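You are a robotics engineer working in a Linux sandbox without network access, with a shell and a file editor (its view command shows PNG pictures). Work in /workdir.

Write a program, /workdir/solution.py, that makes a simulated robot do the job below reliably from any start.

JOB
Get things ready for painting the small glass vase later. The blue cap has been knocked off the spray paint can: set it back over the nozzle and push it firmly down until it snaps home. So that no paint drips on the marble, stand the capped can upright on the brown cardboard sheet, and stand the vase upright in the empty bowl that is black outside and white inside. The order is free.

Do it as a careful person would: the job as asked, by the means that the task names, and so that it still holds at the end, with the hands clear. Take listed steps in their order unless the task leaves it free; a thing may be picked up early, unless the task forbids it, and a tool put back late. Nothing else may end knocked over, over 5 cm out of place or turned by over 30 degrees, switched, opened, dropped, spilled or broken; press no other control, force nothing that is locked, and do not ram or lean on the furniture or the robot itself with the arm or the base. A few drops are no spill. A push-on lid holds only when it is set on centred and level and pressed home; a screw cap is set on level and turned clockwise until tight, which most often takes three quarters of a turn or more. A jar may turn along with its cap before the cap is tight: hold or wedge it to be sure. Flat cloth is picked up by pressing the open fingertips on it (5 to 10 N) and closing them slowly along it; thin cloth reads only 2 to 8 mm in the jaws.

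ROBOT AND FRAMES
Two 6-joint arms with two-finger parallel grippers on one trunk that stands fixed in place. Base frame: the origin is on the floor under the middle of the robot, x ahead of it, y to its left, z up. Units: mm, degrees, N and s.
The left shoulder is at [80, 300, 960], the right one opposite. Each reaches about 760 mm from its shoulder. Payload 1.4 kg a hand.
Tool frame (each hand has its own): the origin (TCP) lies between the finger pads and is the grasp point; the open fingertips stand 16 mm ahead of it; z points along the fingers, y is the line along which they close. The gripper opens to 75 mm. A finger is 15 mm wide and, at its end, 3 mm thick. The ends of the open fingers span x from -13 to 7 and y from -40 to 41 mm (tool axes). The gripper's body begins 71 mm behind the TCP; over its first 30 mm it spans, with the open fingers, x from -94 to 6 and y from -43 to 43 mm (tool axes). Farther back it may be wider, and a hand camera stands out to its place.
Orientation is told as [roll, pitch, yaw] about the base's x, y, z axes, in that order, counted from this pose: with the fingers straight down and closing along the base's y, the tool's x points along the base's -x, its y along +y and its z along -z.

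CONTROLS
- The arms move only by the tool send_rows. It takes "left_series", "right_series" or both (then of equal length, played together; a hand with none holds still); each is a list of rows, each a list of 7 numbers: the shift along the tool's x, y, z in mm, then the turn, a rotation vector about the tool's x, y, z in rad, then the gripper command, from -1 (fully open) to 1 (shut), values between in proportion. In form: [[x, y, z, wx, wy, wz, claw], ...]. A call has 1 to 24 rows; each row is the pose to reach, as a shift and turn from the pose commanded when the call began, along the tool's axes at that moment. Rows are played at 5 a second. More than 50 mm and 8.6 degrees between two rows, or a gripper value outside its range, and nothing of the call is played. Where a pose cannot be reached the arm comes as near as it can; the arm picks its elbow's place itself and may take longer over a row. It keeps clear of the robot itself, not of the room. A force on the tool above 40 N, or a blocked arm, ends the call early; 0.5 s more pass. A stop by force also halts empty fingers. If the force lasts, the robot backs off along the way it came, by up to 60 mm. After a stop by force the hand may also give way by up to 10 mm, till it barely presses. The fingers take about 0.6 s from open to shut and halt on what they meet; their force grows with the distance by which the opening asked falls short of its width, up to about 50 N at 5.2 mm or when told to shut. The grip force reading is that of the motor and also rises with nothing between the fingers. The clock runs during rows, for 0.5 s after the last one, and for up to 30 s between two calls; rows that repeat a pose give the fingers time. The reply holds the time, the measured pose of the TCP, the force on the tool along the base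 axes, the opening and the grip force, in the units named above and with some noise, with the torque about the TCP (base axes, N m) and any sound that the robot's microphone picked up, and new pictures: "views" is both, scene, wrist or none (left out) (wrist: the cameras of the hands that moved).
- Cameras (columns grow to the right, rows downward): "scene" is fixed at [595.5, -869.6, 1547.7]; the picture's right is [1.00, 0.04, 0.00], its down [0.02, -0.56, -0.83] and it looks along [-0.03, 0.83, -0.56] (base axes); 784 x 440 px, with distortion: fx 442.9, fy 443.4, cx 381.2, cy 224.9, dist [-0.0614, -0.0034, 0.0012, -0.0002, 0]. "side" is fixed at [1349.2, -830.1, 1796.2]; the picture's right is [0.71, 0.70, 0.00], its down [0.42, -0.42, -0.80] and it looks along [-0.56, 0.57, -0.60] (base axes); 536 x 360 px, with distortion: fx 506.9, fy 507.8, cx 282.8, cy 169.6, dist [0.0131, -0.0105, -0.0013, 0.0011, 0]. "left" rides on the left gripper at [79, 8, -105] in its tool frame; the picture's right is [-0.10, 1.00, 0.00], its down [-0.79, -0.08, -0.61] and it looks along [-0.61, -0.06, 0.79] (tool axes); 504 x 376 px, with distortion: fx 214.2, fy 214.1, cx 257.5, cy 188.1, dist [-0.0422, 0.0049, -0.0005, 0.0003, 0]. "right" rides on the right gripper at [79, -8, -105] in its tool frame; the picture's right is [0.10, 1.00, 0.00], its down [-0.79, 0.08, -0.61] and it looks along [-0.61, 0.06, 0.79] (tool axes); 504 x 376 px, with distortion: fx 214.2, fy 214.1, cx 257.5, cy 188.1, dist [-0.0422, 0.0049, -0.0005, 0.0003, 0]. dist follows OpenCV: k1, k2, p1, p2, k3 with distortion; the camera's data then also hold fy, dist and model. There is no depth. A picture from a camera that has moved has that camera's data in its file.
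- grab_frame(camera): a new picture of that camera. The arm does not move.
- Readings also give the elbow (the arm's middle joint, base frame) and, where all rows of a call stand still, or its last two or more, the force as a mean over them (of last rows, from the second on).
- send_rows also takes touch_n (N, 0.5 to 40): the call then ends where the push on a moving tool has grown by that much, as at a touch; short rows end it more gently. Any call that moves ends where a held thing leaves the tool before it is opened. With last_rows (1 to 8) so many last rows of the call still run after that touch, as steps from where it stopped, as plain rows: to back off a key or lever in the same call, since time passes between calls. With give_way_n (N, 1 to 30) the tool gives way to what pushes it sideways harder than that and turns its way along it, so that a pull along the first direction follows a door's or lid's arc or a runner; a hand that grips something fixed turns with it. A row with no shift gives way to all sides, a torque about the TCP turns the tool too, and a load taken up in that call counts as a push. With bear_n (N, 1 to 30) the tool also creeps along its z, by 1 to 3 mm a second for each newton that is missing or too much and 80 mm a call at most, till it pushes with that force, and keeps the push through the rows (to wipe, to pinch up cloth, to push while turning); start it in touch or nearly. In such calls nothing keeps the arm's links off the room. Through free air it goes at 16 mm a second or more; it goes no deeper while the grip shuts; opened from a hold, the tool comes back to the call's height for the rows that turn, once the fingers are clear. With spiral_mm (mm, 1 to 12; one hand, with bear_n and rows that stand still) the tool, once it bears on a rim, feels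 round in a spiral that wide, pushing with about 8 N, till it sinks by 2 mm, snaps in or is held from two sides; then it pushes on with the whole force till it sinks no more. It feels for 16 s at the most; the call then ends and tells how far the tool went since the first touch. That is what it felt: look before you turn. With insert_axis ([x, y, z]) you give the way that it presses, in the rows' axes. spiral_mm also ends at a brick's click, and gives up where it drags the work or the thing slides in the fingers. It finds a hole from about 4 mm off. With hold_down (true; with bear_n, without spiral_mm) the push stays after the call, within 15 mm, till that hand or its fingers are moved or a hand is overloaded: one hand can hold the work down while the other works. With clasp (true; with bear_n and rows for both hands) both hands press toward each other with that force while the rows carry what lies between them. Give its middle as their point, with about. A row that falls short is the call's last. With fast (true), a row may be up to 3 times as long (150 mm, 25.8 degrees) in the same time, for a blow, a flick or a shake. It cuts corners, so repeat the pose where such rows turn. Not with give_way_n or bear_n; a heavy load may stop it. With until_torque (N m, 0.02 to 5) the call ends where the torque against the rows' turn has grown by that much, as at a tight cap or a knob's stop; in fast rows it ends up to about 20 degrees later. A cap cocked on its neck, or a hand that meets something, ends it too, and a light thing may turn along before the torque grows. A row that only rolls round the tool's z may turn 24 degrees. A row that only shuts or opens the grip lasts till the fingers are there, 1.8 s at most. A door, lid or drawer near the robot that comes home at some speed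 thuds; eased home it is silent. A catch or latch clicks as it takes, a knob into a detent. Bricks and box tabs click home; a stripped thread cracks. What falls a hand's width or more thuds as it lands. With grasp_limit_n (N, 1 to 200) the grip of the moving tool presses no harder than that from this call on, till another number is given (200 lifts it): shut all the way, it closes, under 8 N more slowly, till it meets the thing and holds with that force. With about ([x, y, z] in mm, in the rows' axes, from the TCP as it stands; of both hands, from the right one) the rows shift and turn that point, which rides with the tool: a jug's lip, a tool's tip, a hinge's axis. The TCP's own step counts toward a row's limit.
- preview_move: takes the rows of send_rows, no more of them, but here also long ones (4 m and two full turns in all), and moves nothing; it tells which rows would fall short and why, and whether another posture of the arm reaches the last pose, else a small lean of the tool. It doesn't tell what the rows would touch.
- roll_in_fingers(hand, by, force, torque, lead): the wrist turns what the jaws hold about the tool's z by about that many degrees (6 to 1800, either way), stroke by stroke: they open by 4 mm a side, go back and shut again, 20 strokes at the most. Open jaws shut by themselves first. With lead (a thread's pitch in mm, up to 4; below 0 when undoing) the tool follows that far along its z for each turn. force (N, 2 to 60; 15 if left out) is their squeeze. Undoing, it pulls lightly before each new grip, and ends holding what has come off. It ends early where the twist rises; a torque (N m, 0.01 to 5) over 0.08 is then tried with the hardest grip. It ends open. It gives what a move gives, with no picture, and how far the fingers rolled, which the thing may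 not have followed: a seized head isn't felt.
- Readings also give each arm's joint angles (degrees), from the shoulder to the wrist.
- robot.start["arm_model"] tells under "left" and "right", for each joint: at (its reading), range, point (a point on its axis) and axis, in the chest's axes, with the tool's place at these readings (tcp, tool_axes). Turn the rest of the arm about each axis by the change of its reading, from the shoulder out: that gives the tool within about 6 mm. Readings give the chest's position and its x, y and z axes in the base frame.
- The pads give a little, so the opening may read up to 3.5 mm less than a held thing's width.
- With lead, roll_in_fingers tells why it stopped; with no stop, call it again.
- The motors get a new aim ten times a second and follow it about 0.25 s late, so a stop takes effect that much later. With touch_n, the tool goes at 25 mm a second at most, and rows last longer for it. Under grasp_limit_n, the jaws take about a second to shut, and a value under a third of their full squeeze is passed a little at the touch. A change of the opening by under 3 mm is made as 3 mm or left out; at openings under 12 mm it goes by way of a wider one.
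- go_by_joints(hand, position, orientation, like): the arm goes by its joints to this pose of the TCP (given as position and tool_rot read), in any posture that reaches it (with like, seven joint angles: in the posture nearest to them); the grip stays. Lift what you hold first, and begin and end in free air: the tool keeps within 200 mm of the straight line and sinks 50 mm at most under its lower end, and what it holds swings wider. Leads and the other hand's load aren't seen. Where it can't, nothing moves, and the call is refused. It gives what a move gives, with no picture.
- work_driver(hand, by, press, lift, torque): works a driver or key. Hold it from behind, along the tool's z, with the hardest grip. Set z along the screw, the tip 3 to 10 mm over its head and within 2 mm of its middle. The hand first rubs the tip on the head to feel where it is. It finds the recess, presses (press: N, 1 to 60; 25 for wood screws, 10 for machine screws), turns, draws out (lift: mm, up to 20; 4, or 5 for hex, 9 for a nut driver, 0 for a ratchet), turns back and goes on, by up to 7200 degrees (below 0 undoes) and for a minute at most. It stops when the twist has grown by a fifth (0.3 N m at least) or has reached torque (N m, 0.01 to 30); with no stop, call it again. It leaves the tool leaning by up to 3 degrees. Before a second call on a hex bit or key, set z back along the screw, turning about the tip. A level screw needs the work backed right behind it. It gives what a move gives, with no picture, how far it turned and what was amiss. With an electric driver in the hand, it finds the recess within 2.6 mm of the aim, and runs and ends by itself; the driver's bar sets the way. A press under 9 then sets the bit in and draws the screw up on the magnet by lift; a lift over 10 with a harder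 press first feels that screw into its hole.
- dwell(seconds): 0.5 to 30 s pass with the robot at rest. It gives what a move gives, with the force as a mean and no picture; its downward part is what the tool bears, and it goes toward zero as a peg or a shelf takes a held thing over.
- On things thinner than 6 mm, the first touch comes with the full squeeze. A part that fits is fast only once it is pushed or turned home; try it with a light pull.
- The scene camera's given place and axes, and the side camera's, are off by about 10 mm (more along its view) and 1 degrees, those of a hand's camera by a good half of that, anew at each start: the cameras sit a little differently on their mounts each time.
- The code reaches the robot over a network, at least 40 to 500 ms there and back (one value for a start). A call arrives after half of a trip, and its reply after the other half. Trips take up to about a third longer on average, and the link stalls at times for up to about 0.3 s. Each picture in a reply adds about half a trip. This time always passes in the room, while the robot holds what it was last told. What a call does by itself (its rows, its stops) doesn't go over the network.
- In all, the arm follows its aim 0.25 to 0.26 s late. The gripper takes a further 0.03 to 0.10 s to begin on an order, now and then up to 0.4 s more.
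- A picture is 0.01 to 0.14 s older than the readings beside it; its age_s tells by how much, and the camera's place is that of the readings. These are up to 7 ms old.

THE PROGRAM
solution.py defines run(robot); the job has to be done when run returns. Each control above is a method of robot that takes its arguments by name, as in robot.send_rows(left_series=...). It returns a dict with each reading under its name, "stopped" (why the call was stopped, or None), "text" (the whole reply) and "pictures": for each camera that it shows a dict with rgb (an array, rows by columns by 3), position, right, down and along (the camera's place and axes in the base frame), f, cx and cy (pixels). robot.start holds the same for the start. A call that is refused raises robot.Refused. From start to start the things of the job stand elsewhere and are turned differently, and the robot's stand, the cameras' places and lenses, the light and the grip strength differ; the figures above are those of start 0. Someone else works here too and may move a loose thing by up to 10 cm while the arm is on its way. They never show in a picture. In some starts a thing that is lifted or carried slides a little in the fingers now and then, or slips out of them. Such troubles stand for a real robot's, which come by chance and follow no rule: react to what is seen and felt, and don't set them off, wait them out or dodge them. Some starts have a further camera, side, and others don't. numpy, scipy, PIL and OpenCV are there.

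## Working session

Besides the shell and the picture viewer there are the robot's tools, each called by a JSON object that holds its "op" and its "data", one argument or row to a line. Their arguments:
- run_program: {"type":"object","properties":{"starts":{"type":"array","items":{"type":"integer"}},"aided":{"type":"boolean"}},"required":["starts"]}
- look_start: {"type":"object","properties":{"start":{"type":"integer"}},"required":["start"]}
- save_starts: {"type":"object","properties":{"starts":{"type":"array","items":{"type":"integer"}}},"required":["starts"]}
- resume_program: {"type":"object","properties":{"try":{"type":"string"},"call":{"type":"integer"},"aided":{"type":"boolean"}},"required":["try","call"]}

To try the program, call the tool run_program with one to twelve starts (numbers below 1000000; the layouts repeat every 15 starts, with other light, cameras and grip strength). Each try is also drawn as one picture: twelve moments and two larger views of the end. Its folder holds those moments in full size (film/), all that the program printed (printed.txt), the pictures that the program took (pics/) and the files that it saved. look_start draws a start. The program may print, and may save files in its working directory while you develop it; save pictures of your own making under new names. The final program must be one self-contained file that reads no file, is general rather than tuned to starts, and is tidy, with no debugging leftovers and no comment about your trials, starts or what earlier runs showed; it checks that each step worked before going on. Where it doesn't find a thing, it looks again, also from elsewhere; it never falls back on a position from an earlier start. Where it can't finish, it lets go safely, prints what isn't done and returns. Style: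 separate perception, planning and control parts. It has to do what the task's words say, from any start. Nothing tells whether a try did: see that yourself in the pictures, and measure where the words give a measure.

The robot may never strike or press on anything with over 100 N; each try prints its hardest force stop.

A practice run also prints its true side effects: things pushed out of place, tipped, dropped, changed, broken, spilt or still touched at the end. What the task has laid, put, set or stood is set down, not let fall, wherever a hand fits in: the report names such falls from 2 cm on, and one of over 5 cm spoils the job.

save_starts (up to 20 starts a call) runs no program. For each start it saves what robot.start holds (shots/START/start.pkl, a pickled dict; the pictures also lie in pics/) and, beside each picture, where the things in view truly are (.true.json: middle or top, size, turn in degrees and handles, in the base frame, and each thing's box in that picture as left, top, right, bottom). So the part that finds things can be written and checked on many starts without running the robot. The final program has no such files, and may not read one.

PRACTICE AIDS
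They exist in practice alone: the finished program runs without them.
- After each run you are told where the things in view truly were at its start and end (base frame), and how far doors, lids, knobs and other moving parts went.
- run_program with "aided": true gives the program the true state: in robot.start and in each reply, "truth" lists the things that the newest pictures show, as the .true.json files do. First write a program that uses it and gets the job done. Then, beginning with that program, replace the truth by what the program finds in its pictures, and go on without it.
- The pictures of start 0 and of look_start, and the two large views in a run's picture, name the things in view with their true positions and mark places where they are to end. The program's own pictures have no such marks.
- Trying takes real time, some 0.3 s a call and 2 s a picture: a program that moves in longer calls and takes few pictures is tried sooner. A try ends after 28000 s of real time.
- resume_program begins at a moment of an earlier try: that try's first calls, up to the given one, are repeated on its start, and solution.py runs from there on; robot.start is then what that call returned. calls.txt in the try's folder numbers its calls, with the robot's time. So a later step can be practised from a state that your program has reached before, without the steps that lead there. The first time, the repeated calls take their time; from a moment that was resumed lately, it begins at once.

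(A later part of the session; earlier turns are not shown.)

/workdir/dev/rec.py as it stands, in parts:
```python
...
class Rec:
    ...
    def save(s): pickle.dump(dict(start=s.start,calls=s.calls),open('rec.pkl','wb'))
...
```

View /workdir/runs/052_start121/film.png

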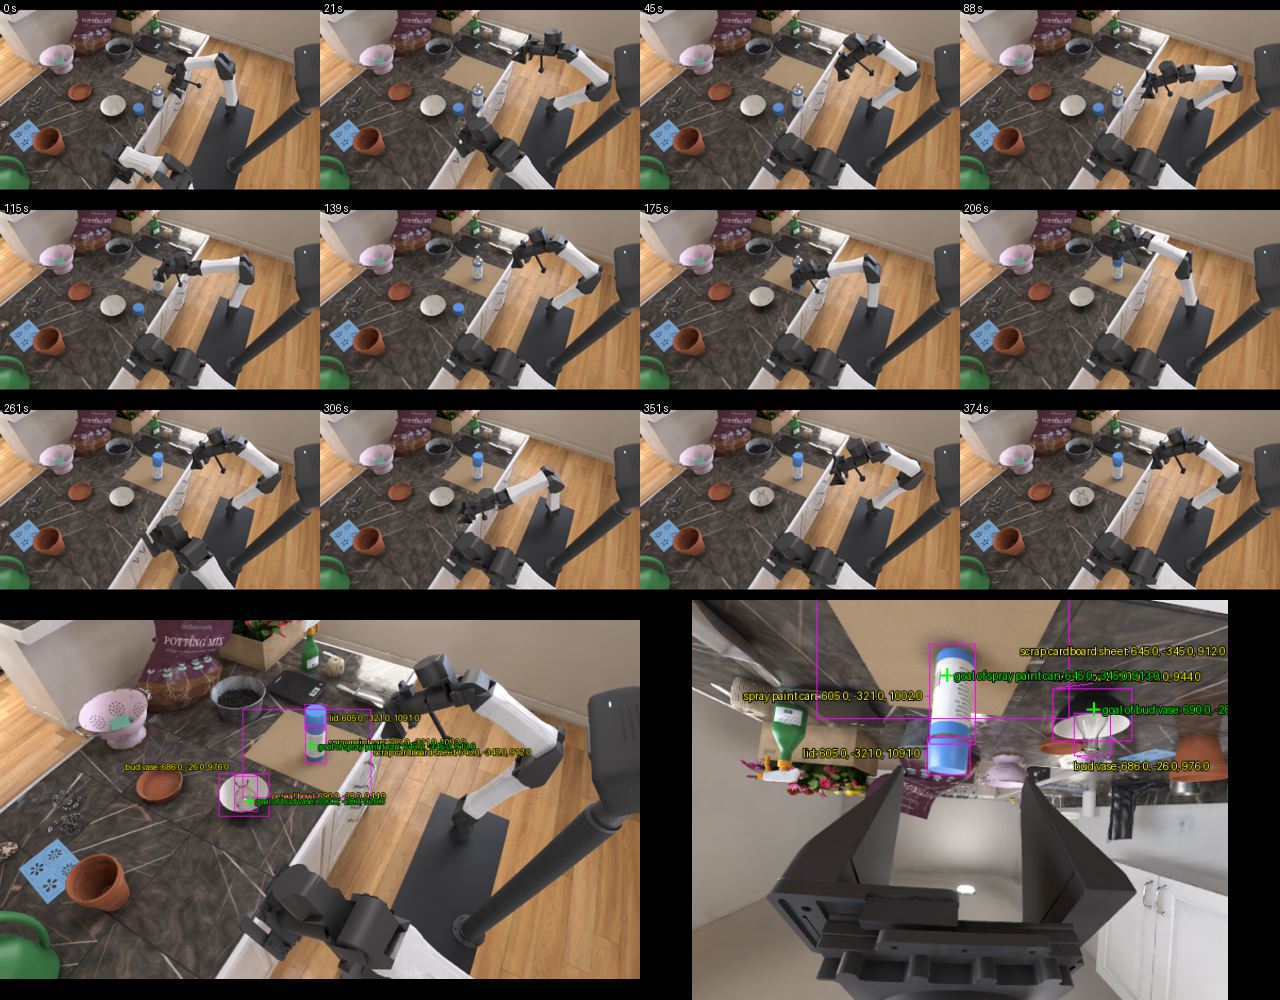

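View /workdir/runs/052_start124/film.png

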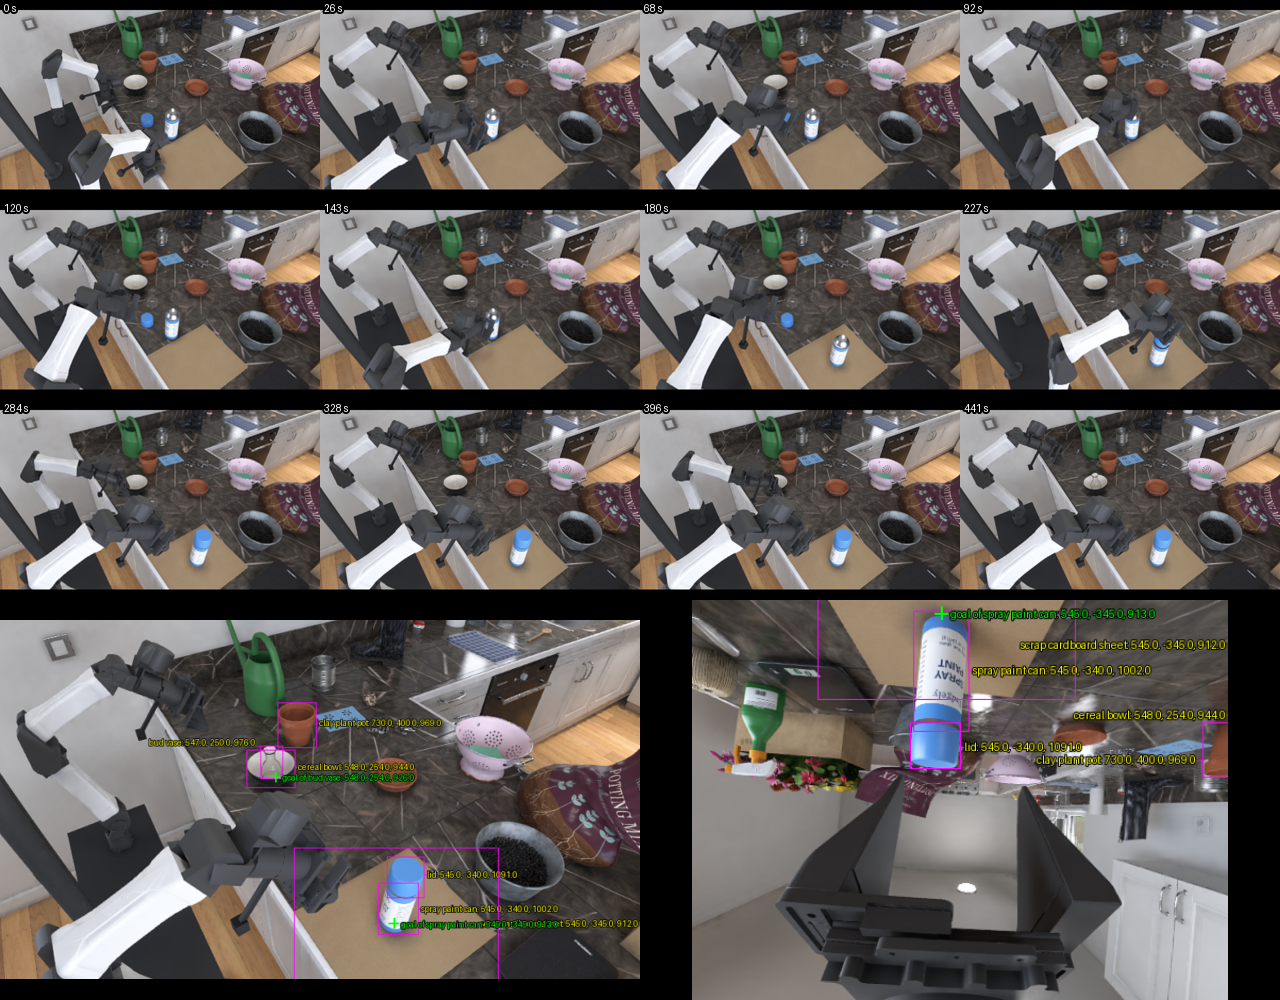

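{"op": "run_program", "data": {
  "starts": [126,127,128,129,130,131,132,133,134,135,136,137]
}}

```text
start 126: the program ran to its end; ended at 311 s after 196 calls; force stops 0; side effects: none; picture: runs/053_start126/film.png
truly, at the start (base frame, mm): spray paint can middle [549.0, -117.0, 998.0], turned 16.0 degrees; spray card top [595.0, -345.0, 913.0], turned 0.0 degrees; bud vase middle [633.0, 61.0, 968.0], turned 123.0 degrees; cereal bowl middle [561.0, 250.0, 944.0], turned 158.0 degrees; scrap cardboard sheet middle [595.0, -345.0, 912.0], turned 0.0 degrees; lid middle [520.0, -20.0, 933.0], turned -90.0 degrees; spray button middle [549.0, -117.0, 1096.0], slid to -0.0 (shut 0.0, open 3.0); left pot cupboard door middle [452.0, 381.0, 484.0], turned to 0.0 degrees (shut 0.0, open 108.0); top tool unit drawer middle [649.0, -567.0, 771.0], slid to 0.0 (shut 0.0, open 475.0)
truly, at the end (base frame, mm): spray paint can middle [595.0, -344.0, 1002.0], turned -9.0 degrees; spray card top [595.0, -345.0, 913.0], turned 0.0 degrees; bud vase middle [562.0, 245.0, 976.0], turned 139.0 degrees; cereal bowl middle [561.0, 250.0, 944.0], turned 158.0 degrees; lid middle [595.0, -344.0, 1091.0], turned -126.0 degrees; scrap cardboard sheet middle [595.0, -345.0, 912.0], turned 0.0 degrees
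truly, parts that move: spray button slides from 0 (shut) to 3 (open) mm: -0 at the start, -0 to -0 on the way, -0 at the end; left pot cupboard door turns from 0 (shut) to 108 (open) degrees: 0 at the start, 0 to 0 on the way, 0 at the end; top tool unit drawer slides from 0 (shut) to 475 (open) mm: 0 at the start, 0 to 0 on the way, 0 at the end; kitchen scale tare button slides from 0 (shut) to 2 (open) mm: -0 at the start, -0 to -0 on the way, -0 at the end
Done.

start 127: the program ran to its end; ended at 561 s after 317 calls; force stops 0; side effects: none; picture: runs/053_start127/film.png
truly, at the start (base frame, mm): spray paint can middle [558.0, -64.0, 998.0], turned 59.0 degrees; spray card top [713.0, -317.0, 913.0], turned -178.0 degrees; bud vase middle [534.0, 220.0, 968.0], turned -135.0 degrees; cereal bowl middle [711.0, 260.0, 944.0], turned 36.0 degrees; scrap cardboard sheet middle [713.0, -317.0, 912.0], turned -178.0 degrees; spray button middle [558.0, -64.0, 1096.0], slid to -0.0 (shut 0.0, open 3.0); lid middle [620.0, 30.0, 933.0], turned -90.0 degrees; potting scoop middle [650.0, -650.0, 931.0], turned 0.0 degrees; top tool unit drawer middle [749.0, -517.0, 771.0], slid to 0.0 (shut 0.0, open 475.0)
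truly, at the end (base frame, mm): spray paint can middle [707.0, -312.0, 1002.0], turned 32.0 degrees; spray card top [713.0, -317.0, 913.0], turned -178.0 degrees; bud vase middle [713.0, 253.0, 976.0], turned -119.0 degrees; cereal bowl middle [711.0, 260.0, 944.0], turned 36.0 degrees; lid middle [707.0, -312.0, 1091.0], turned -123.0 degrees; scrap cardboard sheet middle [713.0, -317.0, 912.0], turned -178.0 degrees
truly, parts that move: spray button slides from 0 (shut) to 3 (open) mm: -0 at the start, -0 to -0 on the way, -0 at the end; top tool unit drawer slides from 0 (shut) to 475 (open) mm: 0 at the start, 0 to 0 on the way, 0 at the end; kitchen scale tare button slides from 0 (shut) to 2 (open) mm: -0 at the start, -0 to -0 on the way, -0 at the end
Setback: the vase is not where it was
Done.

start 128: the program ran to its end; ended at 362 s after 207 calls; force stops 0; side effects: none; picture: runs/053_start128/film.png
truly, at the start (base frame, mm): spray paint can middle [550.0, -112.0, 998.0], turned 153.0 degrees; spray card top [648.0, -348.0, 913.0], turned 178.0 degrees; bud vase middle [596.0, 207.0, 968.0], turned 88.0 degrees; cereal bowl middle [751.0, 143.0, 944.0], turned 123.0 degrees; scrap cardboard sheet middle [648.0, -348.0, 912.0], turned 178.0 degrees; spray button middle [550.0, -112.0, 1096.0], slid to -0.0 (shut 0.0, open 3.0); lid middle [620.0, -20.0, 933.0], turned -90.0 degrees; left pot cupboard door middle [552.0, 381.0, 484.0], turned to 0.0 degrees (shut 0.0, open 108.0)
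truly, at the end (base frame, mm): spray paint can middle [618.0, -341.0, 1002.0], turned 127.0 degrees; spray card top [648.0, -348.0, 913.0], turned 178.0 degrees; bud vase middle [746.0, 137.0, 976.0], turned 85.0 degrees; cereal bowl middle [751.0, 143.0, 944.0], turned 123.0 degrees; lid middle [618.0, -341.0, 1091.0], turned -120.0 degrees; scrap cardboard sheet middle [648.0, -348.0, 912.0], turned 178.0 degrees
truly, parts that move: spray button slides from 0 (shut) to 3 (open) mm: -0 at the start, -0 to -0 on the way, -0 at the end; left pot cupboard door turns from 0 (shut) to 108 (open) degrees: 0 at the start, 0 to 0 on the way, 0 at the end; top tool unit drawer slides from 0 (shut) to 475 (open) mm: 0 at the start, 0 to 0 on the way, 0 at the end; kitchen scale tare button slides from 0 (shut) to 2 (open) mm: -0 at the start, -0 to -0 on the way, -0 at the end
Setback: stopped in row 4 (right hand): the arm was blocked; the commanded pose is now the measured one
Done.

start 129: the program ran to its end; ended at 350 s after 208 calls; force stops 0; side effects: none; picture: runs/053_start129/film.png
truly, at the start (base frame, mm): spray paint can middle [617.0, -141.0, 998.0], turned 25.0 degrees; spray card top [575.0, -385.0, 913.0], turned 87.0 degrees; bud vase middle [496.0, 183.0, 968.0], turned 9.0 degrees; cereal bowl middle [710.0, 104.0, 944.0], turned 164.0 degrees; scrap cardboard sheet middle [575.0, -385.0, 912.0], turned 87.0 degrees; lid middle [570.0, -20.0, 933.0], turned -90.0 degrees; spray button middle [617.0, -141.0, 1096.0], slid to -0.0 (shut 0.0, open 3.0); left pot cupboard door middle [502.0, 381.0, 484.0], turned to 0.0 degrees (shut 0.0, open 108.0)
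truly, at the end (base frame, mm): spray paint can middle [575.0, -380.0, 1002.0], turned 0.0 degrees; spray card top [575.0, -385.0, 913.0], turned 87.0 degrees; bud vase middle [709.0, 99.0, 976.0], turned 19.0 degrees; cereal bowl middle [710.0, 104.0, 944.0], turned 164.0 degrees; lid middle [575.0, -380.0, 1091.0], turned -127.0 degrees; scrap cardboard sheet middle [575.0, -385.0, 912.0], turned 87.0 degrees
truly, parts that move: spray button slides from 0 (shut) to 3 (open) mm: -0 at the start, -0 to -0 on the way, -0 at the end; left pot cupboard door turns from 0 (shut) to 108 (open) degrees: 0 at the start, 0 to 0 on the way, 0 at the end; top tool unit drawer slides from 0 (shut) to 475 (open) mm: 0 at the start, 0 to 0 on the way, 0 at the end; kitchen scale tare button slides from 0 (shut) to 2 (open) mm: -0 at the start, -0 to -0 on the way, -0 at the end
Done.

start 130: the program ran to its end; ended at 444 s after 252 calls; force stops 0; side effects: none; picture: runs/053_start130/film.png
truly, at the start (base frame, mm): spray paint can middle [669.0, -108.0, 998.0], turned -70.0 degrees; spray card top [645.0, -345.0, 913.0], turned 0.0 degrees; bud vase middle [558.0, 185.0, 968.0], turned 149.0 degrees; cereal bowl middle [709.0, 83.0, 944.0], turned -84.0 degrees; scrap cardboard sheet middle [645.0, -345.0, 912.0], turned 0.0 degrees; lid middle [570.0, -20.0, 933.0], turned -90.0 degrees; spray button middle [669.0, -108.0, 1096.0], slid to -0.0 (shut 0.0, open 3.0); top tool unit drawer middle [699.0, -567.0, 771.0], slid to 0.0 (shut 0.0, open 475.0); left pot cupboard door middle [502.0, 381.0, 484.0], turned to 0.0 degrees (shut 0.0, open 108.0); potting scoop middle [600.0, -700.0, 931.0], turned 0.0 degrees
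truly, at the end (base frame, mm): spray paint can middle [623.0, -327.0, 1002.0], turned -90.0 degrees; spray card top [645.0, -345.0, 913.0], turned 0.0 degrees; bud vase middle [703.0, 82.0, 976.0], turned 139.0 degrees; cereal bowl middle [709.0, 83.0, 944.0], turned -84.0 degrees; lid middle [623.0, -327.0, 1091.0], turned -114.0 degrees; scrap cardboard sheet middle [645.0, -345.0, 912.0], turned 0.0 degrees
truly, parts that move: spray button slides from 0 (shut) to 3 (open) mm: -0 at the start, -0 to -0 on the way, -0 at the end; top tool unit drawer slides from 0 (shut) to 475 (open) mm: 0 at the start, 0 to 0 on the way, 0 at the end; left pot cupboard door turns from 0 (shut) to 108 (open) degrees: 0 at the start, 0 to 0 on the way, 0 at the end; kitchen scale tare button slides from 0 (shut) to 2 (open) mm: -0 at the start, -0 to -0 on the way, -0 at the end
Setback: stopped in row 5 (left hand): the held thing left the tool; the commanded pose is now the measured one
Done.

start 131: the program ran to its end; ended at 454 s after 286 calls; force stops 0; side effects: none; picture: runs/053_start131/film.png
truly, at the start (base frame, mm): spray paint can middle [563.0, 25.0, 998.0], turned 22.0 degrees; spray card top [483.0, -223.0, 913.0], turned -3.0 degrees; bud vase middle [389.0, 234.0, 968.0], turned 123.0 degrees; cereal bowl middle [546.0, 240.0, 944.0], turned -4.0 degrees; lid middle [420.0, 130.0, 933.0], turned -90.0 degrees; potting scoop middle [450.0, -550.0, 931.0], turned 0.0 degrees; scrap cardboard sheet middle [483.0, -223.0, 912.0], turned -3.0 degrees; spray button middle [563.0, 25.0, 1096.0], slid to -0.0 (shut 0.0, open 3.0); kitchen scale tare button middle [624.0, -535.0, 929.0], slid to -0.0 (shut 0.0, open 2.0); top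 tool unit drawer middle [549.0, -417.0, 771.0], slid to 0.0 (shut 0.0, open 475.0); ball of twine middle [620.0, -660.0, 945.0], turned -90.0 degrees
truly, at the end (base frame, mm): spray paint can middle [476.0, -226.0, 1002.0], turned 3.0 degrees; spray card top [483.0, -223.0, 913.0], turned -3.0 degrees; bud vase middle [548.0, 236.0, 976.0], turned 122.0 degrees; cereal bowl middle [546.0, 240.0, 944.0], turned -4.0 degrees; lid middle [476.0, -226.0, 1091.0], turned -127.0 degrees; scrap cardboard sheet middle [483.0, -223.0, 912.0], turned -3.0 degrees; potting scoop middle [450.0, -550.0, 931.0], turned 0.0 degrees; kitchen scale tare button middle [624.0, -535.0, 929.0], slid to -0.0 (shut 0.0, open 2.0)
truly, parts that move: spray button slides from 0 (shut) to 3 (open) mm: -0 at the start, -0 to -0 on the way, -0 at the end; kitchen scale tare button slides from 0 (shut) to 2 (open) mm: -0 at the start, -0 to -0 on the way, -0 at the end; top tool unit drawer slides from 0 (shut) to 475 (open) mm: 0 at the start, 0 to 0 on the way, 0 at the end
Setback: stopped in row 6 (right hand): the held thing left the tool; the commanded pose is now the measured one
Setback: the vase is not where it was
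Done.

start 132: the program ran to its end; ended at 427 s after 239 calls; force stops 0; side effects: none; picture: runs/053_start132/film.png
truly, at the start (base frame, mm): spray paint can middle [596.0, -76.0, 998.0], turned -160.0 degrees; spray card top [545.0, -345.0, 913.0], turned 0.0 degrees; bud vase middle [437.0, 223.0, 968.0], turned -169.0 degrees; cereal bowl middle [617.0, 157.0, 944.0], turned 51.0 degrees; scrap cardboard sheet middle [545.0, -345.0, 912.0], turned 0.0 degrees; lid middle [470.0, -20.0, 933.0], turned -90.0 degrees; spray button middle [596.0, -76.0, 1096.0], slid to -0.0 (shut 0.0, open 3.0); left pot cupboard door middle [402.0, 381.0, 484.0], turned to 0.0 degrees (shut 0.0, open 108.0); clay plant pot middle [730.0, 400.0, 969.0], turned -90.0 degrees
truly, at the end (base frame, mm): spray paint can middle [542.0, -342.0, 1002.0], turned 170.0 degrees; spray card top [545.0, -345.0, 913.0], turned 0.0 degrees; bud vase middle [612.0, 156.0, 976.0], turned -163.0 degrees; cereal bowl middle [617.0, 157.0, 944.0], turned 51.0 degrees; lid middle [542.0, -342.0, 1091.0], turned -138.0 degrees; scrap cardboard sheet middle [545.0, -345.0, 912.0], turned 0.0 degrees; clay plant pot middle [730.0, 400.0, 969.0], turned -90.0 degrees
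truly, parts that move: spray button slides from 0 (shut) to 3 (open) mm: -0 at the start, -0 to -0 on the way, -0 at the end; left pot cupboard door turns from 0 (shut) to 108 (open) degrees: 0 at the start, 0 to 0 on the way, 0 at the end; top tool unit drawer slides from 0 (shut) to 475 (open) mm: 0 at the start, 0 to 0 on the way, 0 at the end; kitchen scale tare button slides from 0 (shut) to 2 (open) mm: -0 at the start, -0 to -0 on the way, -0 at the end
Setback: the vase is not where it was
Done.

start 133: the program ran to its end; ended at 364 s after 237 calls; force stops 0; side effects: none; picture: runs/053_start133/film.png
truly, at the start (base frame, mm): spray paint can middle [706.0, -121.0, 998.0], turned 64.0 degrees; spray card top [720.0, -361.0, 913.0], turned -5.0 degrees; bud vase middle [545.0, 136.0, 968.0], turned -165.0 degrees; cereal bowl middle [722.0, 181.0, 944.0], turned 95.0 degrees; scrap cardboard sheet middle [720.0, -361.0, 912.0], turned -5.0 degrees; lid middle [620.0, -20.0, 933.0], turned -90.0 degrees; spray button middle [706.0, -121.0, 1096.0], slid to -0.0 (shut 0.0, open 3.0); left pot cupboard door middle [552.0, 381.0, 484.0], turned to 0.0 degrees (shut 0.0, open 108.0)
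truly, at the end (base frame, mm): spray paint can middle [720.0, -358.0, 1002.0], turned 43.0 degrees; spray card top [720.0, -361.0, 913.0], turned -5.0 degrees; bud vase middle [722.0, 173.0, 976.0], turned -156.0 degrees; cereal bowl middle [722.0, 181.0, 944.0], turned 95.0 degrees; lid middle [720.0, -358.0, 1091.0], turned -121.0 degrees; scrap cardboard sheet middle [720.0, -361.0, 912.0], turned -5.0 degrees
truly, parts that move: spray button slides from 0 (shut) to 3 (open) mm: -0 at the start, -0 to -0 on the way, -0 at the end; left pot cupboard door turns from 0 (shut) to 108 (open) degrees: 0 at the start, 0 to 0 on the way, 0 at the end; top tool unit drawer slides from 0 (shut) to 475 (open) mm: 0 at the start, 0 to 0 on the way, 0 at the end; kitchen scale tare button slides from 0 (shut) to 2 (open) mm: -0 at the start, -0 to -0 on the way, -0 at the end
Done.

start 134: the program ran to its end; ended at 340 s after 198 calls; force stops 0; side effects: none; picture: runs/053_start134/film.png
truly, at the start (base frame, mm): spray paint can middle [605.0, -62.0, 998.0], turned -27.0 degrees; spray card top [581.0, -315.0, 913.0], turned -179.0 degrees; bud vase middle [431.0, 201.0, 968.0], turned 1.0 degrees; cereal bowl middle [653.0, 143.0, 944.0], turned -81.0 degrees; scrap cardboard sheet middle [581.0, -315.0, 912.0], turned -179.0 degrees; lid middle [520.0, 30.0, 933.0], turned -90.0 degrees; top tool unit drawer middle [649.0, -517.0, 771.0], slid to 0.0 (shut 0.0, open 475.0); potting scoop middle [550.0, -650.0, 931.0], turned 0.0 degrees; spray button middle [605.0, -62.0, 1096.0], slid to -0.0 (shut 0.0, open 3.0); left pot cupboard door middle [452.0, 431.0, 484.0], turned to 0.0 degrees (shut 0.0, open 108.0)
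truly, at the end (base frame, mm): spray paint can middle [579.0, -311.0, 1002.0], turned -51.0 degrees; spray card top [581.0, -315.0, 913.0], turned -179.0 degrees; bud vase middle [708.0, 184.0, 976.0], turned 30.0 degrees; cereal bowl middle [713.0, 190.0, 944.0], turned -83.0 degrees; lid middle [579.0, -311.0, 1091.0], turned -128.0 degrees; scrap cardboard sheet middle [581.0, -315.0, 912.0], turned -179.0 degrees
truly, parts that move: top tool unit drawer slides from 0 (shut) to 475 (open) mm: 0 at the start, 0 to 0 on the way, 0 at the end; spray button slides from 0 (shut) to 3 (open) mm: -0 at the start, -0 to -0 on the way, -0 at the end; left pot cupboard door turns from 0 (shut) to 108 (open) degrees: 0 at the start, 0 to 0 on the way, 0 at the end; kitchen scale tare button slides from 0 (shut) to 2 (open) mm: -0 at the start, -0 to -0 on the way, -0 at the end
Done.

start 135: the program ran to its end; ended at 342 s after 199 calls; force stops 0; side effects: none; picture: runs/053_start135/film.png
truly, at the start (base frame, mm): spray paint can middle [724.0, -92.0, 998.0], turned 108.0 degrees; spray card top [655.0, -349.0, 913.0], turned -175.0 degrees; bud vase middle [530.0, 47.0, 968.0], turned 87.0 degrees; cereal bowl middle [770.0, 229.0, 944.0], turned 3.0 degrees; scrap cardboard sheet middle [655.0, -349.0, 912.0], turned -175.0 degrees; lid middle [620.0, -20.0, 933.0], turned -90.0 degrees; left pot cupboard door middle [552.0, 381.0, 484.0], turned to 0.0 degrees (shut 0.0, open 108.0); spray button middle [724.0, -92.0, 1096.0], slid to -0.0 (shut 0.0, open 3.0)
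truly, at the end (base frame, mm): spray paint can middle [607.0, -349.0, 1002.0], turned 86.0 degrees; spray card top [655.0, -349.0, 913.0], turned -175.0 degrees; bud vase middle [768.0, 215.0, 976.0], turned 106.0 degrees; cereal bowl middle [770.0, 229.0, 944.0], turned 3.0 degrees; lid middle [607.0, -349.0, 1091.0], turned -136.0 degrees; scrap cardboard sheet middle [655.0, -349.0, 912.0], turned -175.0 degrees
truly, parts that move: left pot cupboard door turns from 0 (shut) to 108 (open) degrees: 0 at the start, 0 to 0 on the way, 0 at the end; spray button slides from 0 (shut) to 3 (open) mm: -0 at the start, -0 to -0 on the way, -0 at the end; top tool unit drawer slides from 0 (shut) to 475 (open) mm: 0 at the start, 0 to 0 on the way, 0 at the end; kitchen scale tare button slides from 0 (shut) to 2 (open) mm: -0 at the start, -0 to -0 on the way, -0 at the end
Done.

start 136: the program ran to its end; ended at 369 s after 205 calls; force stops 0; side effects: none; picture: runs/053_start136/film.png
truly, at the start (base frame, mm): spray paint can middle [493.0, -118.0, 998.0], turned 122.0 degrees; spray card top [645.0, -345.0, 913.0], turned 0.0 degrees; bud vase middle [488.0, 81.0, 968.0], turned -139.0 degrees; cereal bowl middle [696.0, 52.0, 944.0], turned 177.0 degrees; scrap cardboard sheet middle [645.0, -345.0, 912.0], turned 0.0 degrees; spray button middle [493.0, -118.0, 1096.0], slid to -0.0 (shut 0.0, open 3.0); lid middle [570.0, -20.0, 933.0], turned -90.0 degrees; top tool unit drawer middle [699.0, -567.0, 771.0], slid to 0.0 (shut 0.0, open 475.0); left pot cupboard door middle [502.0, 381.0, 484.0], turned to 0.0 degrees (shut 0.0, open 108.0); potting scoop middle [600.0, -700.0, 931.0], turned 0.0 degrees
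truly, at the end (base frame, mm): spray paint can middle [604.0, -330.0, 1002.0], turned 96.0 degrees; spray card top [645.0, -345.0, 913.0], turned 0.0 degrees; bud vase middle [693.0, 45.0, 976.0], turned -133.0 degrees; cereal bowl middle [696.0, 52.0, 944.0], turned 177.0 degrees; lid middle [604.0, -329.0, 1092.0], turned -122.0 degrees; scrap cardboard sheet middle [645.0, -345.0, 912.0], turned 0.0 degrees
truly, parts that move: spray button slides from 0 (shut) to 3 (open) mm: -0 at the start, -0 to -0 on the way, -0 at the end; top tool unit drawer slides from 0 (shut) to 475 (open) mm: 0 at the start, 0 to 0 on the way, 0 at the end; left pot cupboard door turns from 0 (shut) to 108 (open) degrees: 0 at the start, 0 to 0 on the way, 0 at the end; kitchen scale tare button slides from 0 (shut) to 2 (open) mm: -0 at the start, -0 to -0 on the way, -0 at the end
Done.

start 137: the program ran to its end; ended at 335 s after 201 calls; force stops 0; side effects: none; picture: runs/053_start137/film.png
truly, at the start (base frame, mm): spray paint can middle [604.0, -118.0, 998.0], turned 162.0 degrees; spray card top [602.0, -376.0, 913.0], turned -179.0 degrees; bud vase middle [523.0, 183.0, 968.0], turned -102.0 degrees; cereal bowl middle [685.0, 194.0, 944.0], turned 51.0 degrees; scrap cardboard sheet middle [602.0, -376.0, 912.0], turned -179.0 degrees; lid middle [570.0, -20.0, 933.0], turned -90.0 degrees; spray button middle [604.0, -118.0, 1096.0], slid to -0.0 (shut 0.0, open 3.0); left pot cupboard door middle [502.0, 381.0, 484.0], turned to 0.0 degrees (shut 0.0, open 108.0)
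truly, at the end (base frame, mm): spray paint can middle [599.0, -370.0, 1002.0], turned 136.0 degrees; spray card top [602.0, -376.0, 913.0], turned -179.0 degrees; bud vase middle [680.0, 189.0, 976.0], turned -97.0 degrees; cereal bowl middle [685.0, 194.0, 944.0], turned 51.0 degrees; lid middle [599.0, -370.0, 1091.0], turned -127.0 degrees; scrap cardboard sheet middle [602.0, -376.0, 912.0], turned -179.0 degrees
truly, parts that move: spray button slides from 0 (shut) to 3 (open) mm: -0 at the start, -0 to -0 on the way, -0 at the end; left pot cupboard door turns from 0 (shut) to 108 (open) degrees: 0 at the start, 0 to 0 on the way, 0 at the end; top tool unit drawer slides from 0 (shut) to 475 (open) mm: 0 at the start, 0 to 0 on the way, 0 at the end; kitchen scale tare button slides from 0 (shut) to 2 (open) mm: -0 at the start, -0 to -0 on the way, -0 at the end
Done.
```

```bash
cd /workdir; head -5 runs/053_start128/calls.txt | cut -c1-260; for r in 052_start117 052_start124 053_start128 053_start130 053_start131 053_start127; do echo "== $r"; grep -n "go_by_joints\|seconds=1\b\|\"seconds\": 1\b" runs/$r/calls.txt | cut -c1-200; done; ls runs/053_start127/pics | wc -l; ls runs/053_start127/film
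```

```text
1 2.1 s send_rows
2 4.1 s send_rows
3 6.9 s send_rows
4 8.2 s dwell
5 8.4 s grab_frame
== 052_start117
54:54 101.5 s go_by_joints
== 052_start124
55:55 94.8 s go_by_joints
== 053_start128
59:59 119.1 s go_by_joints
== 053_start130
161:161 276.5 s go_by_joints
== 053_start131
52:52 96.8 s go_by_joints
== 053_start127
180
00_0s.png
01_25s.png
02_78s.png
03_100s.png
04_127s.png
05_163s.png
06_218s.png
07_271s.png
08_337s.png
09_409s.png
10_506s.png
11_561s.png
```

View /workdir/runs/053_start127/film.png

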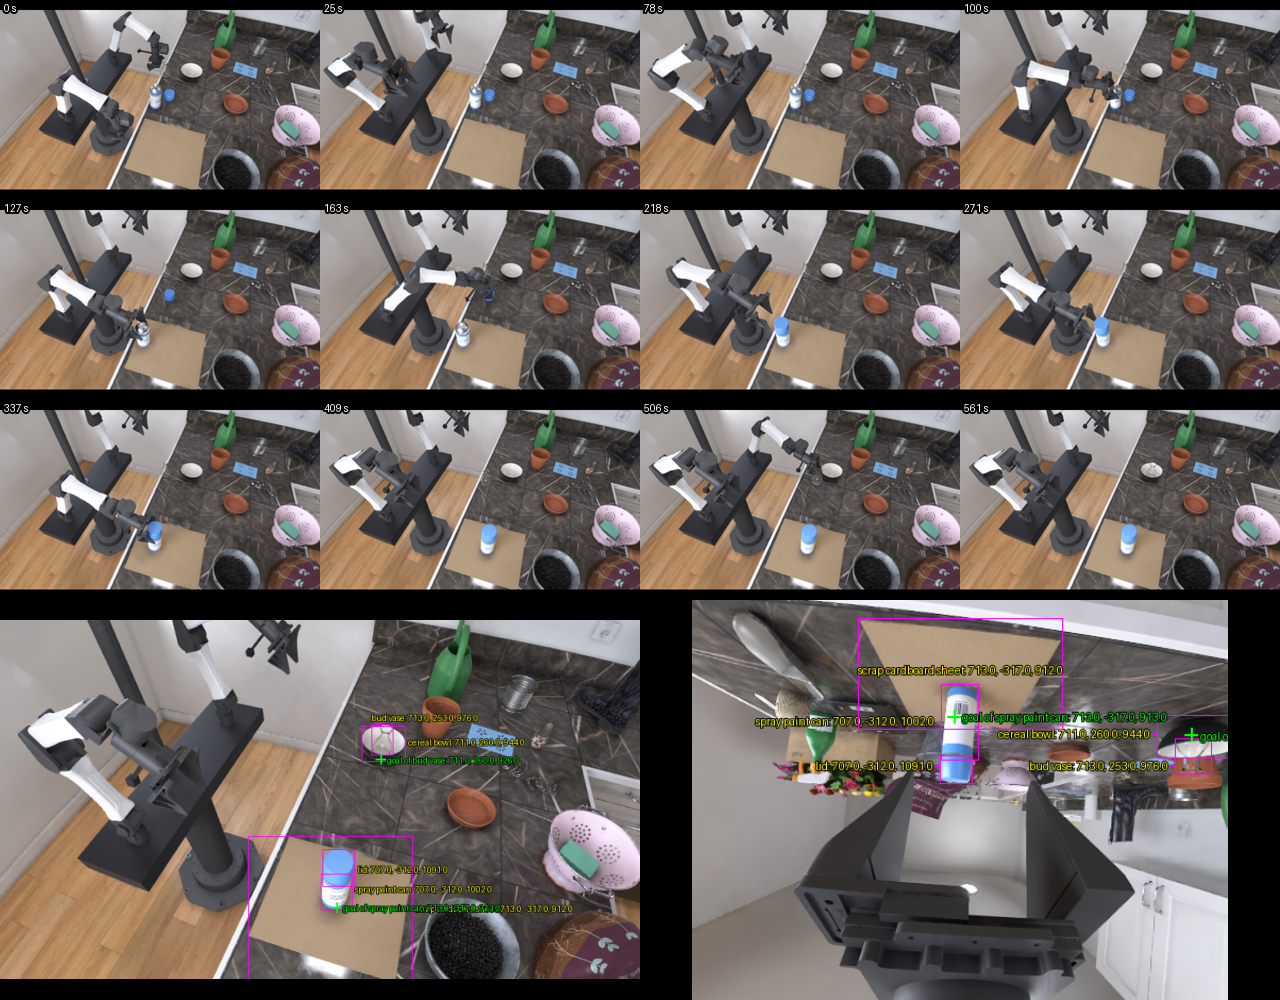

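```bash
cd /workdir; python3 - <<'E'
import glob,os,re
from PIL import Image,ImageDraw
rows=[('052_start117',54,'right'),('052_start124',55,'right'),('053_start131',52,'right'),('053_start128',59,'right'),('053_start130',161,'left')]
W,H=300,224
im=Image.new('RGB',(W*4,H*len(rows)))
for r,(run,call,hand) in enumerate(rows):
    calls=[l.split() for l in open(f'runs/{run}/calls.txt')]
    nb=sum(1 for c in calls[:call] if c[-1]=='grab_frame')
    pics=sorted(p for p in glob.glob(f'runs/{run}/pics/*.png'))
    print(run,nb,[os.path.basename(p) for p in pics[:6]],len(pics))
    grabbed=[p for p in pics if not os.path.basename(p).startswith('000')]
    before=[p for p in grabbed[:nb] if hand in p][-2:]; after=[p for p in grabbed[nb:] if hand in p][:2]
    for c,p in enumerate(before+after):
        t=Image.open(p).convert('RGB').rotate(180).resize((W,H)); ImageDraw.Draw(t).text((4,4),run[-3:]+' '+os.path.basename(p),fill=(255,255,0)); im.paste(t,(c*W,r*H))
im.save('/workdir/dev/slips_check.png')
E
```

```text
052_start117 15 ['000_left.png', '000_right.png', '000_scene.png', '000_side.png', '006_left.png', '012_right.png'] 71
052_start124 15 ['000_left.png', '000_right.png', '000_scene.png', '000_side.png', '006_left.png', '012_right.png'] 85
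053_start131 15 ['000_left.png', '000_right.png', '000_scene.png', '000_side.png', '006_left.png', '012_right.png'] 84
053_start128 17 ['000_left.png', '000_right.png', '000_scene.png', '000_side.png', '006_left.png', '012_right.png'] 58
053_start130 42 ['000_left.png', '000_right.png', '000_scene.png', '000_side.png', '006_left.png', '012_right.png'] 74
```

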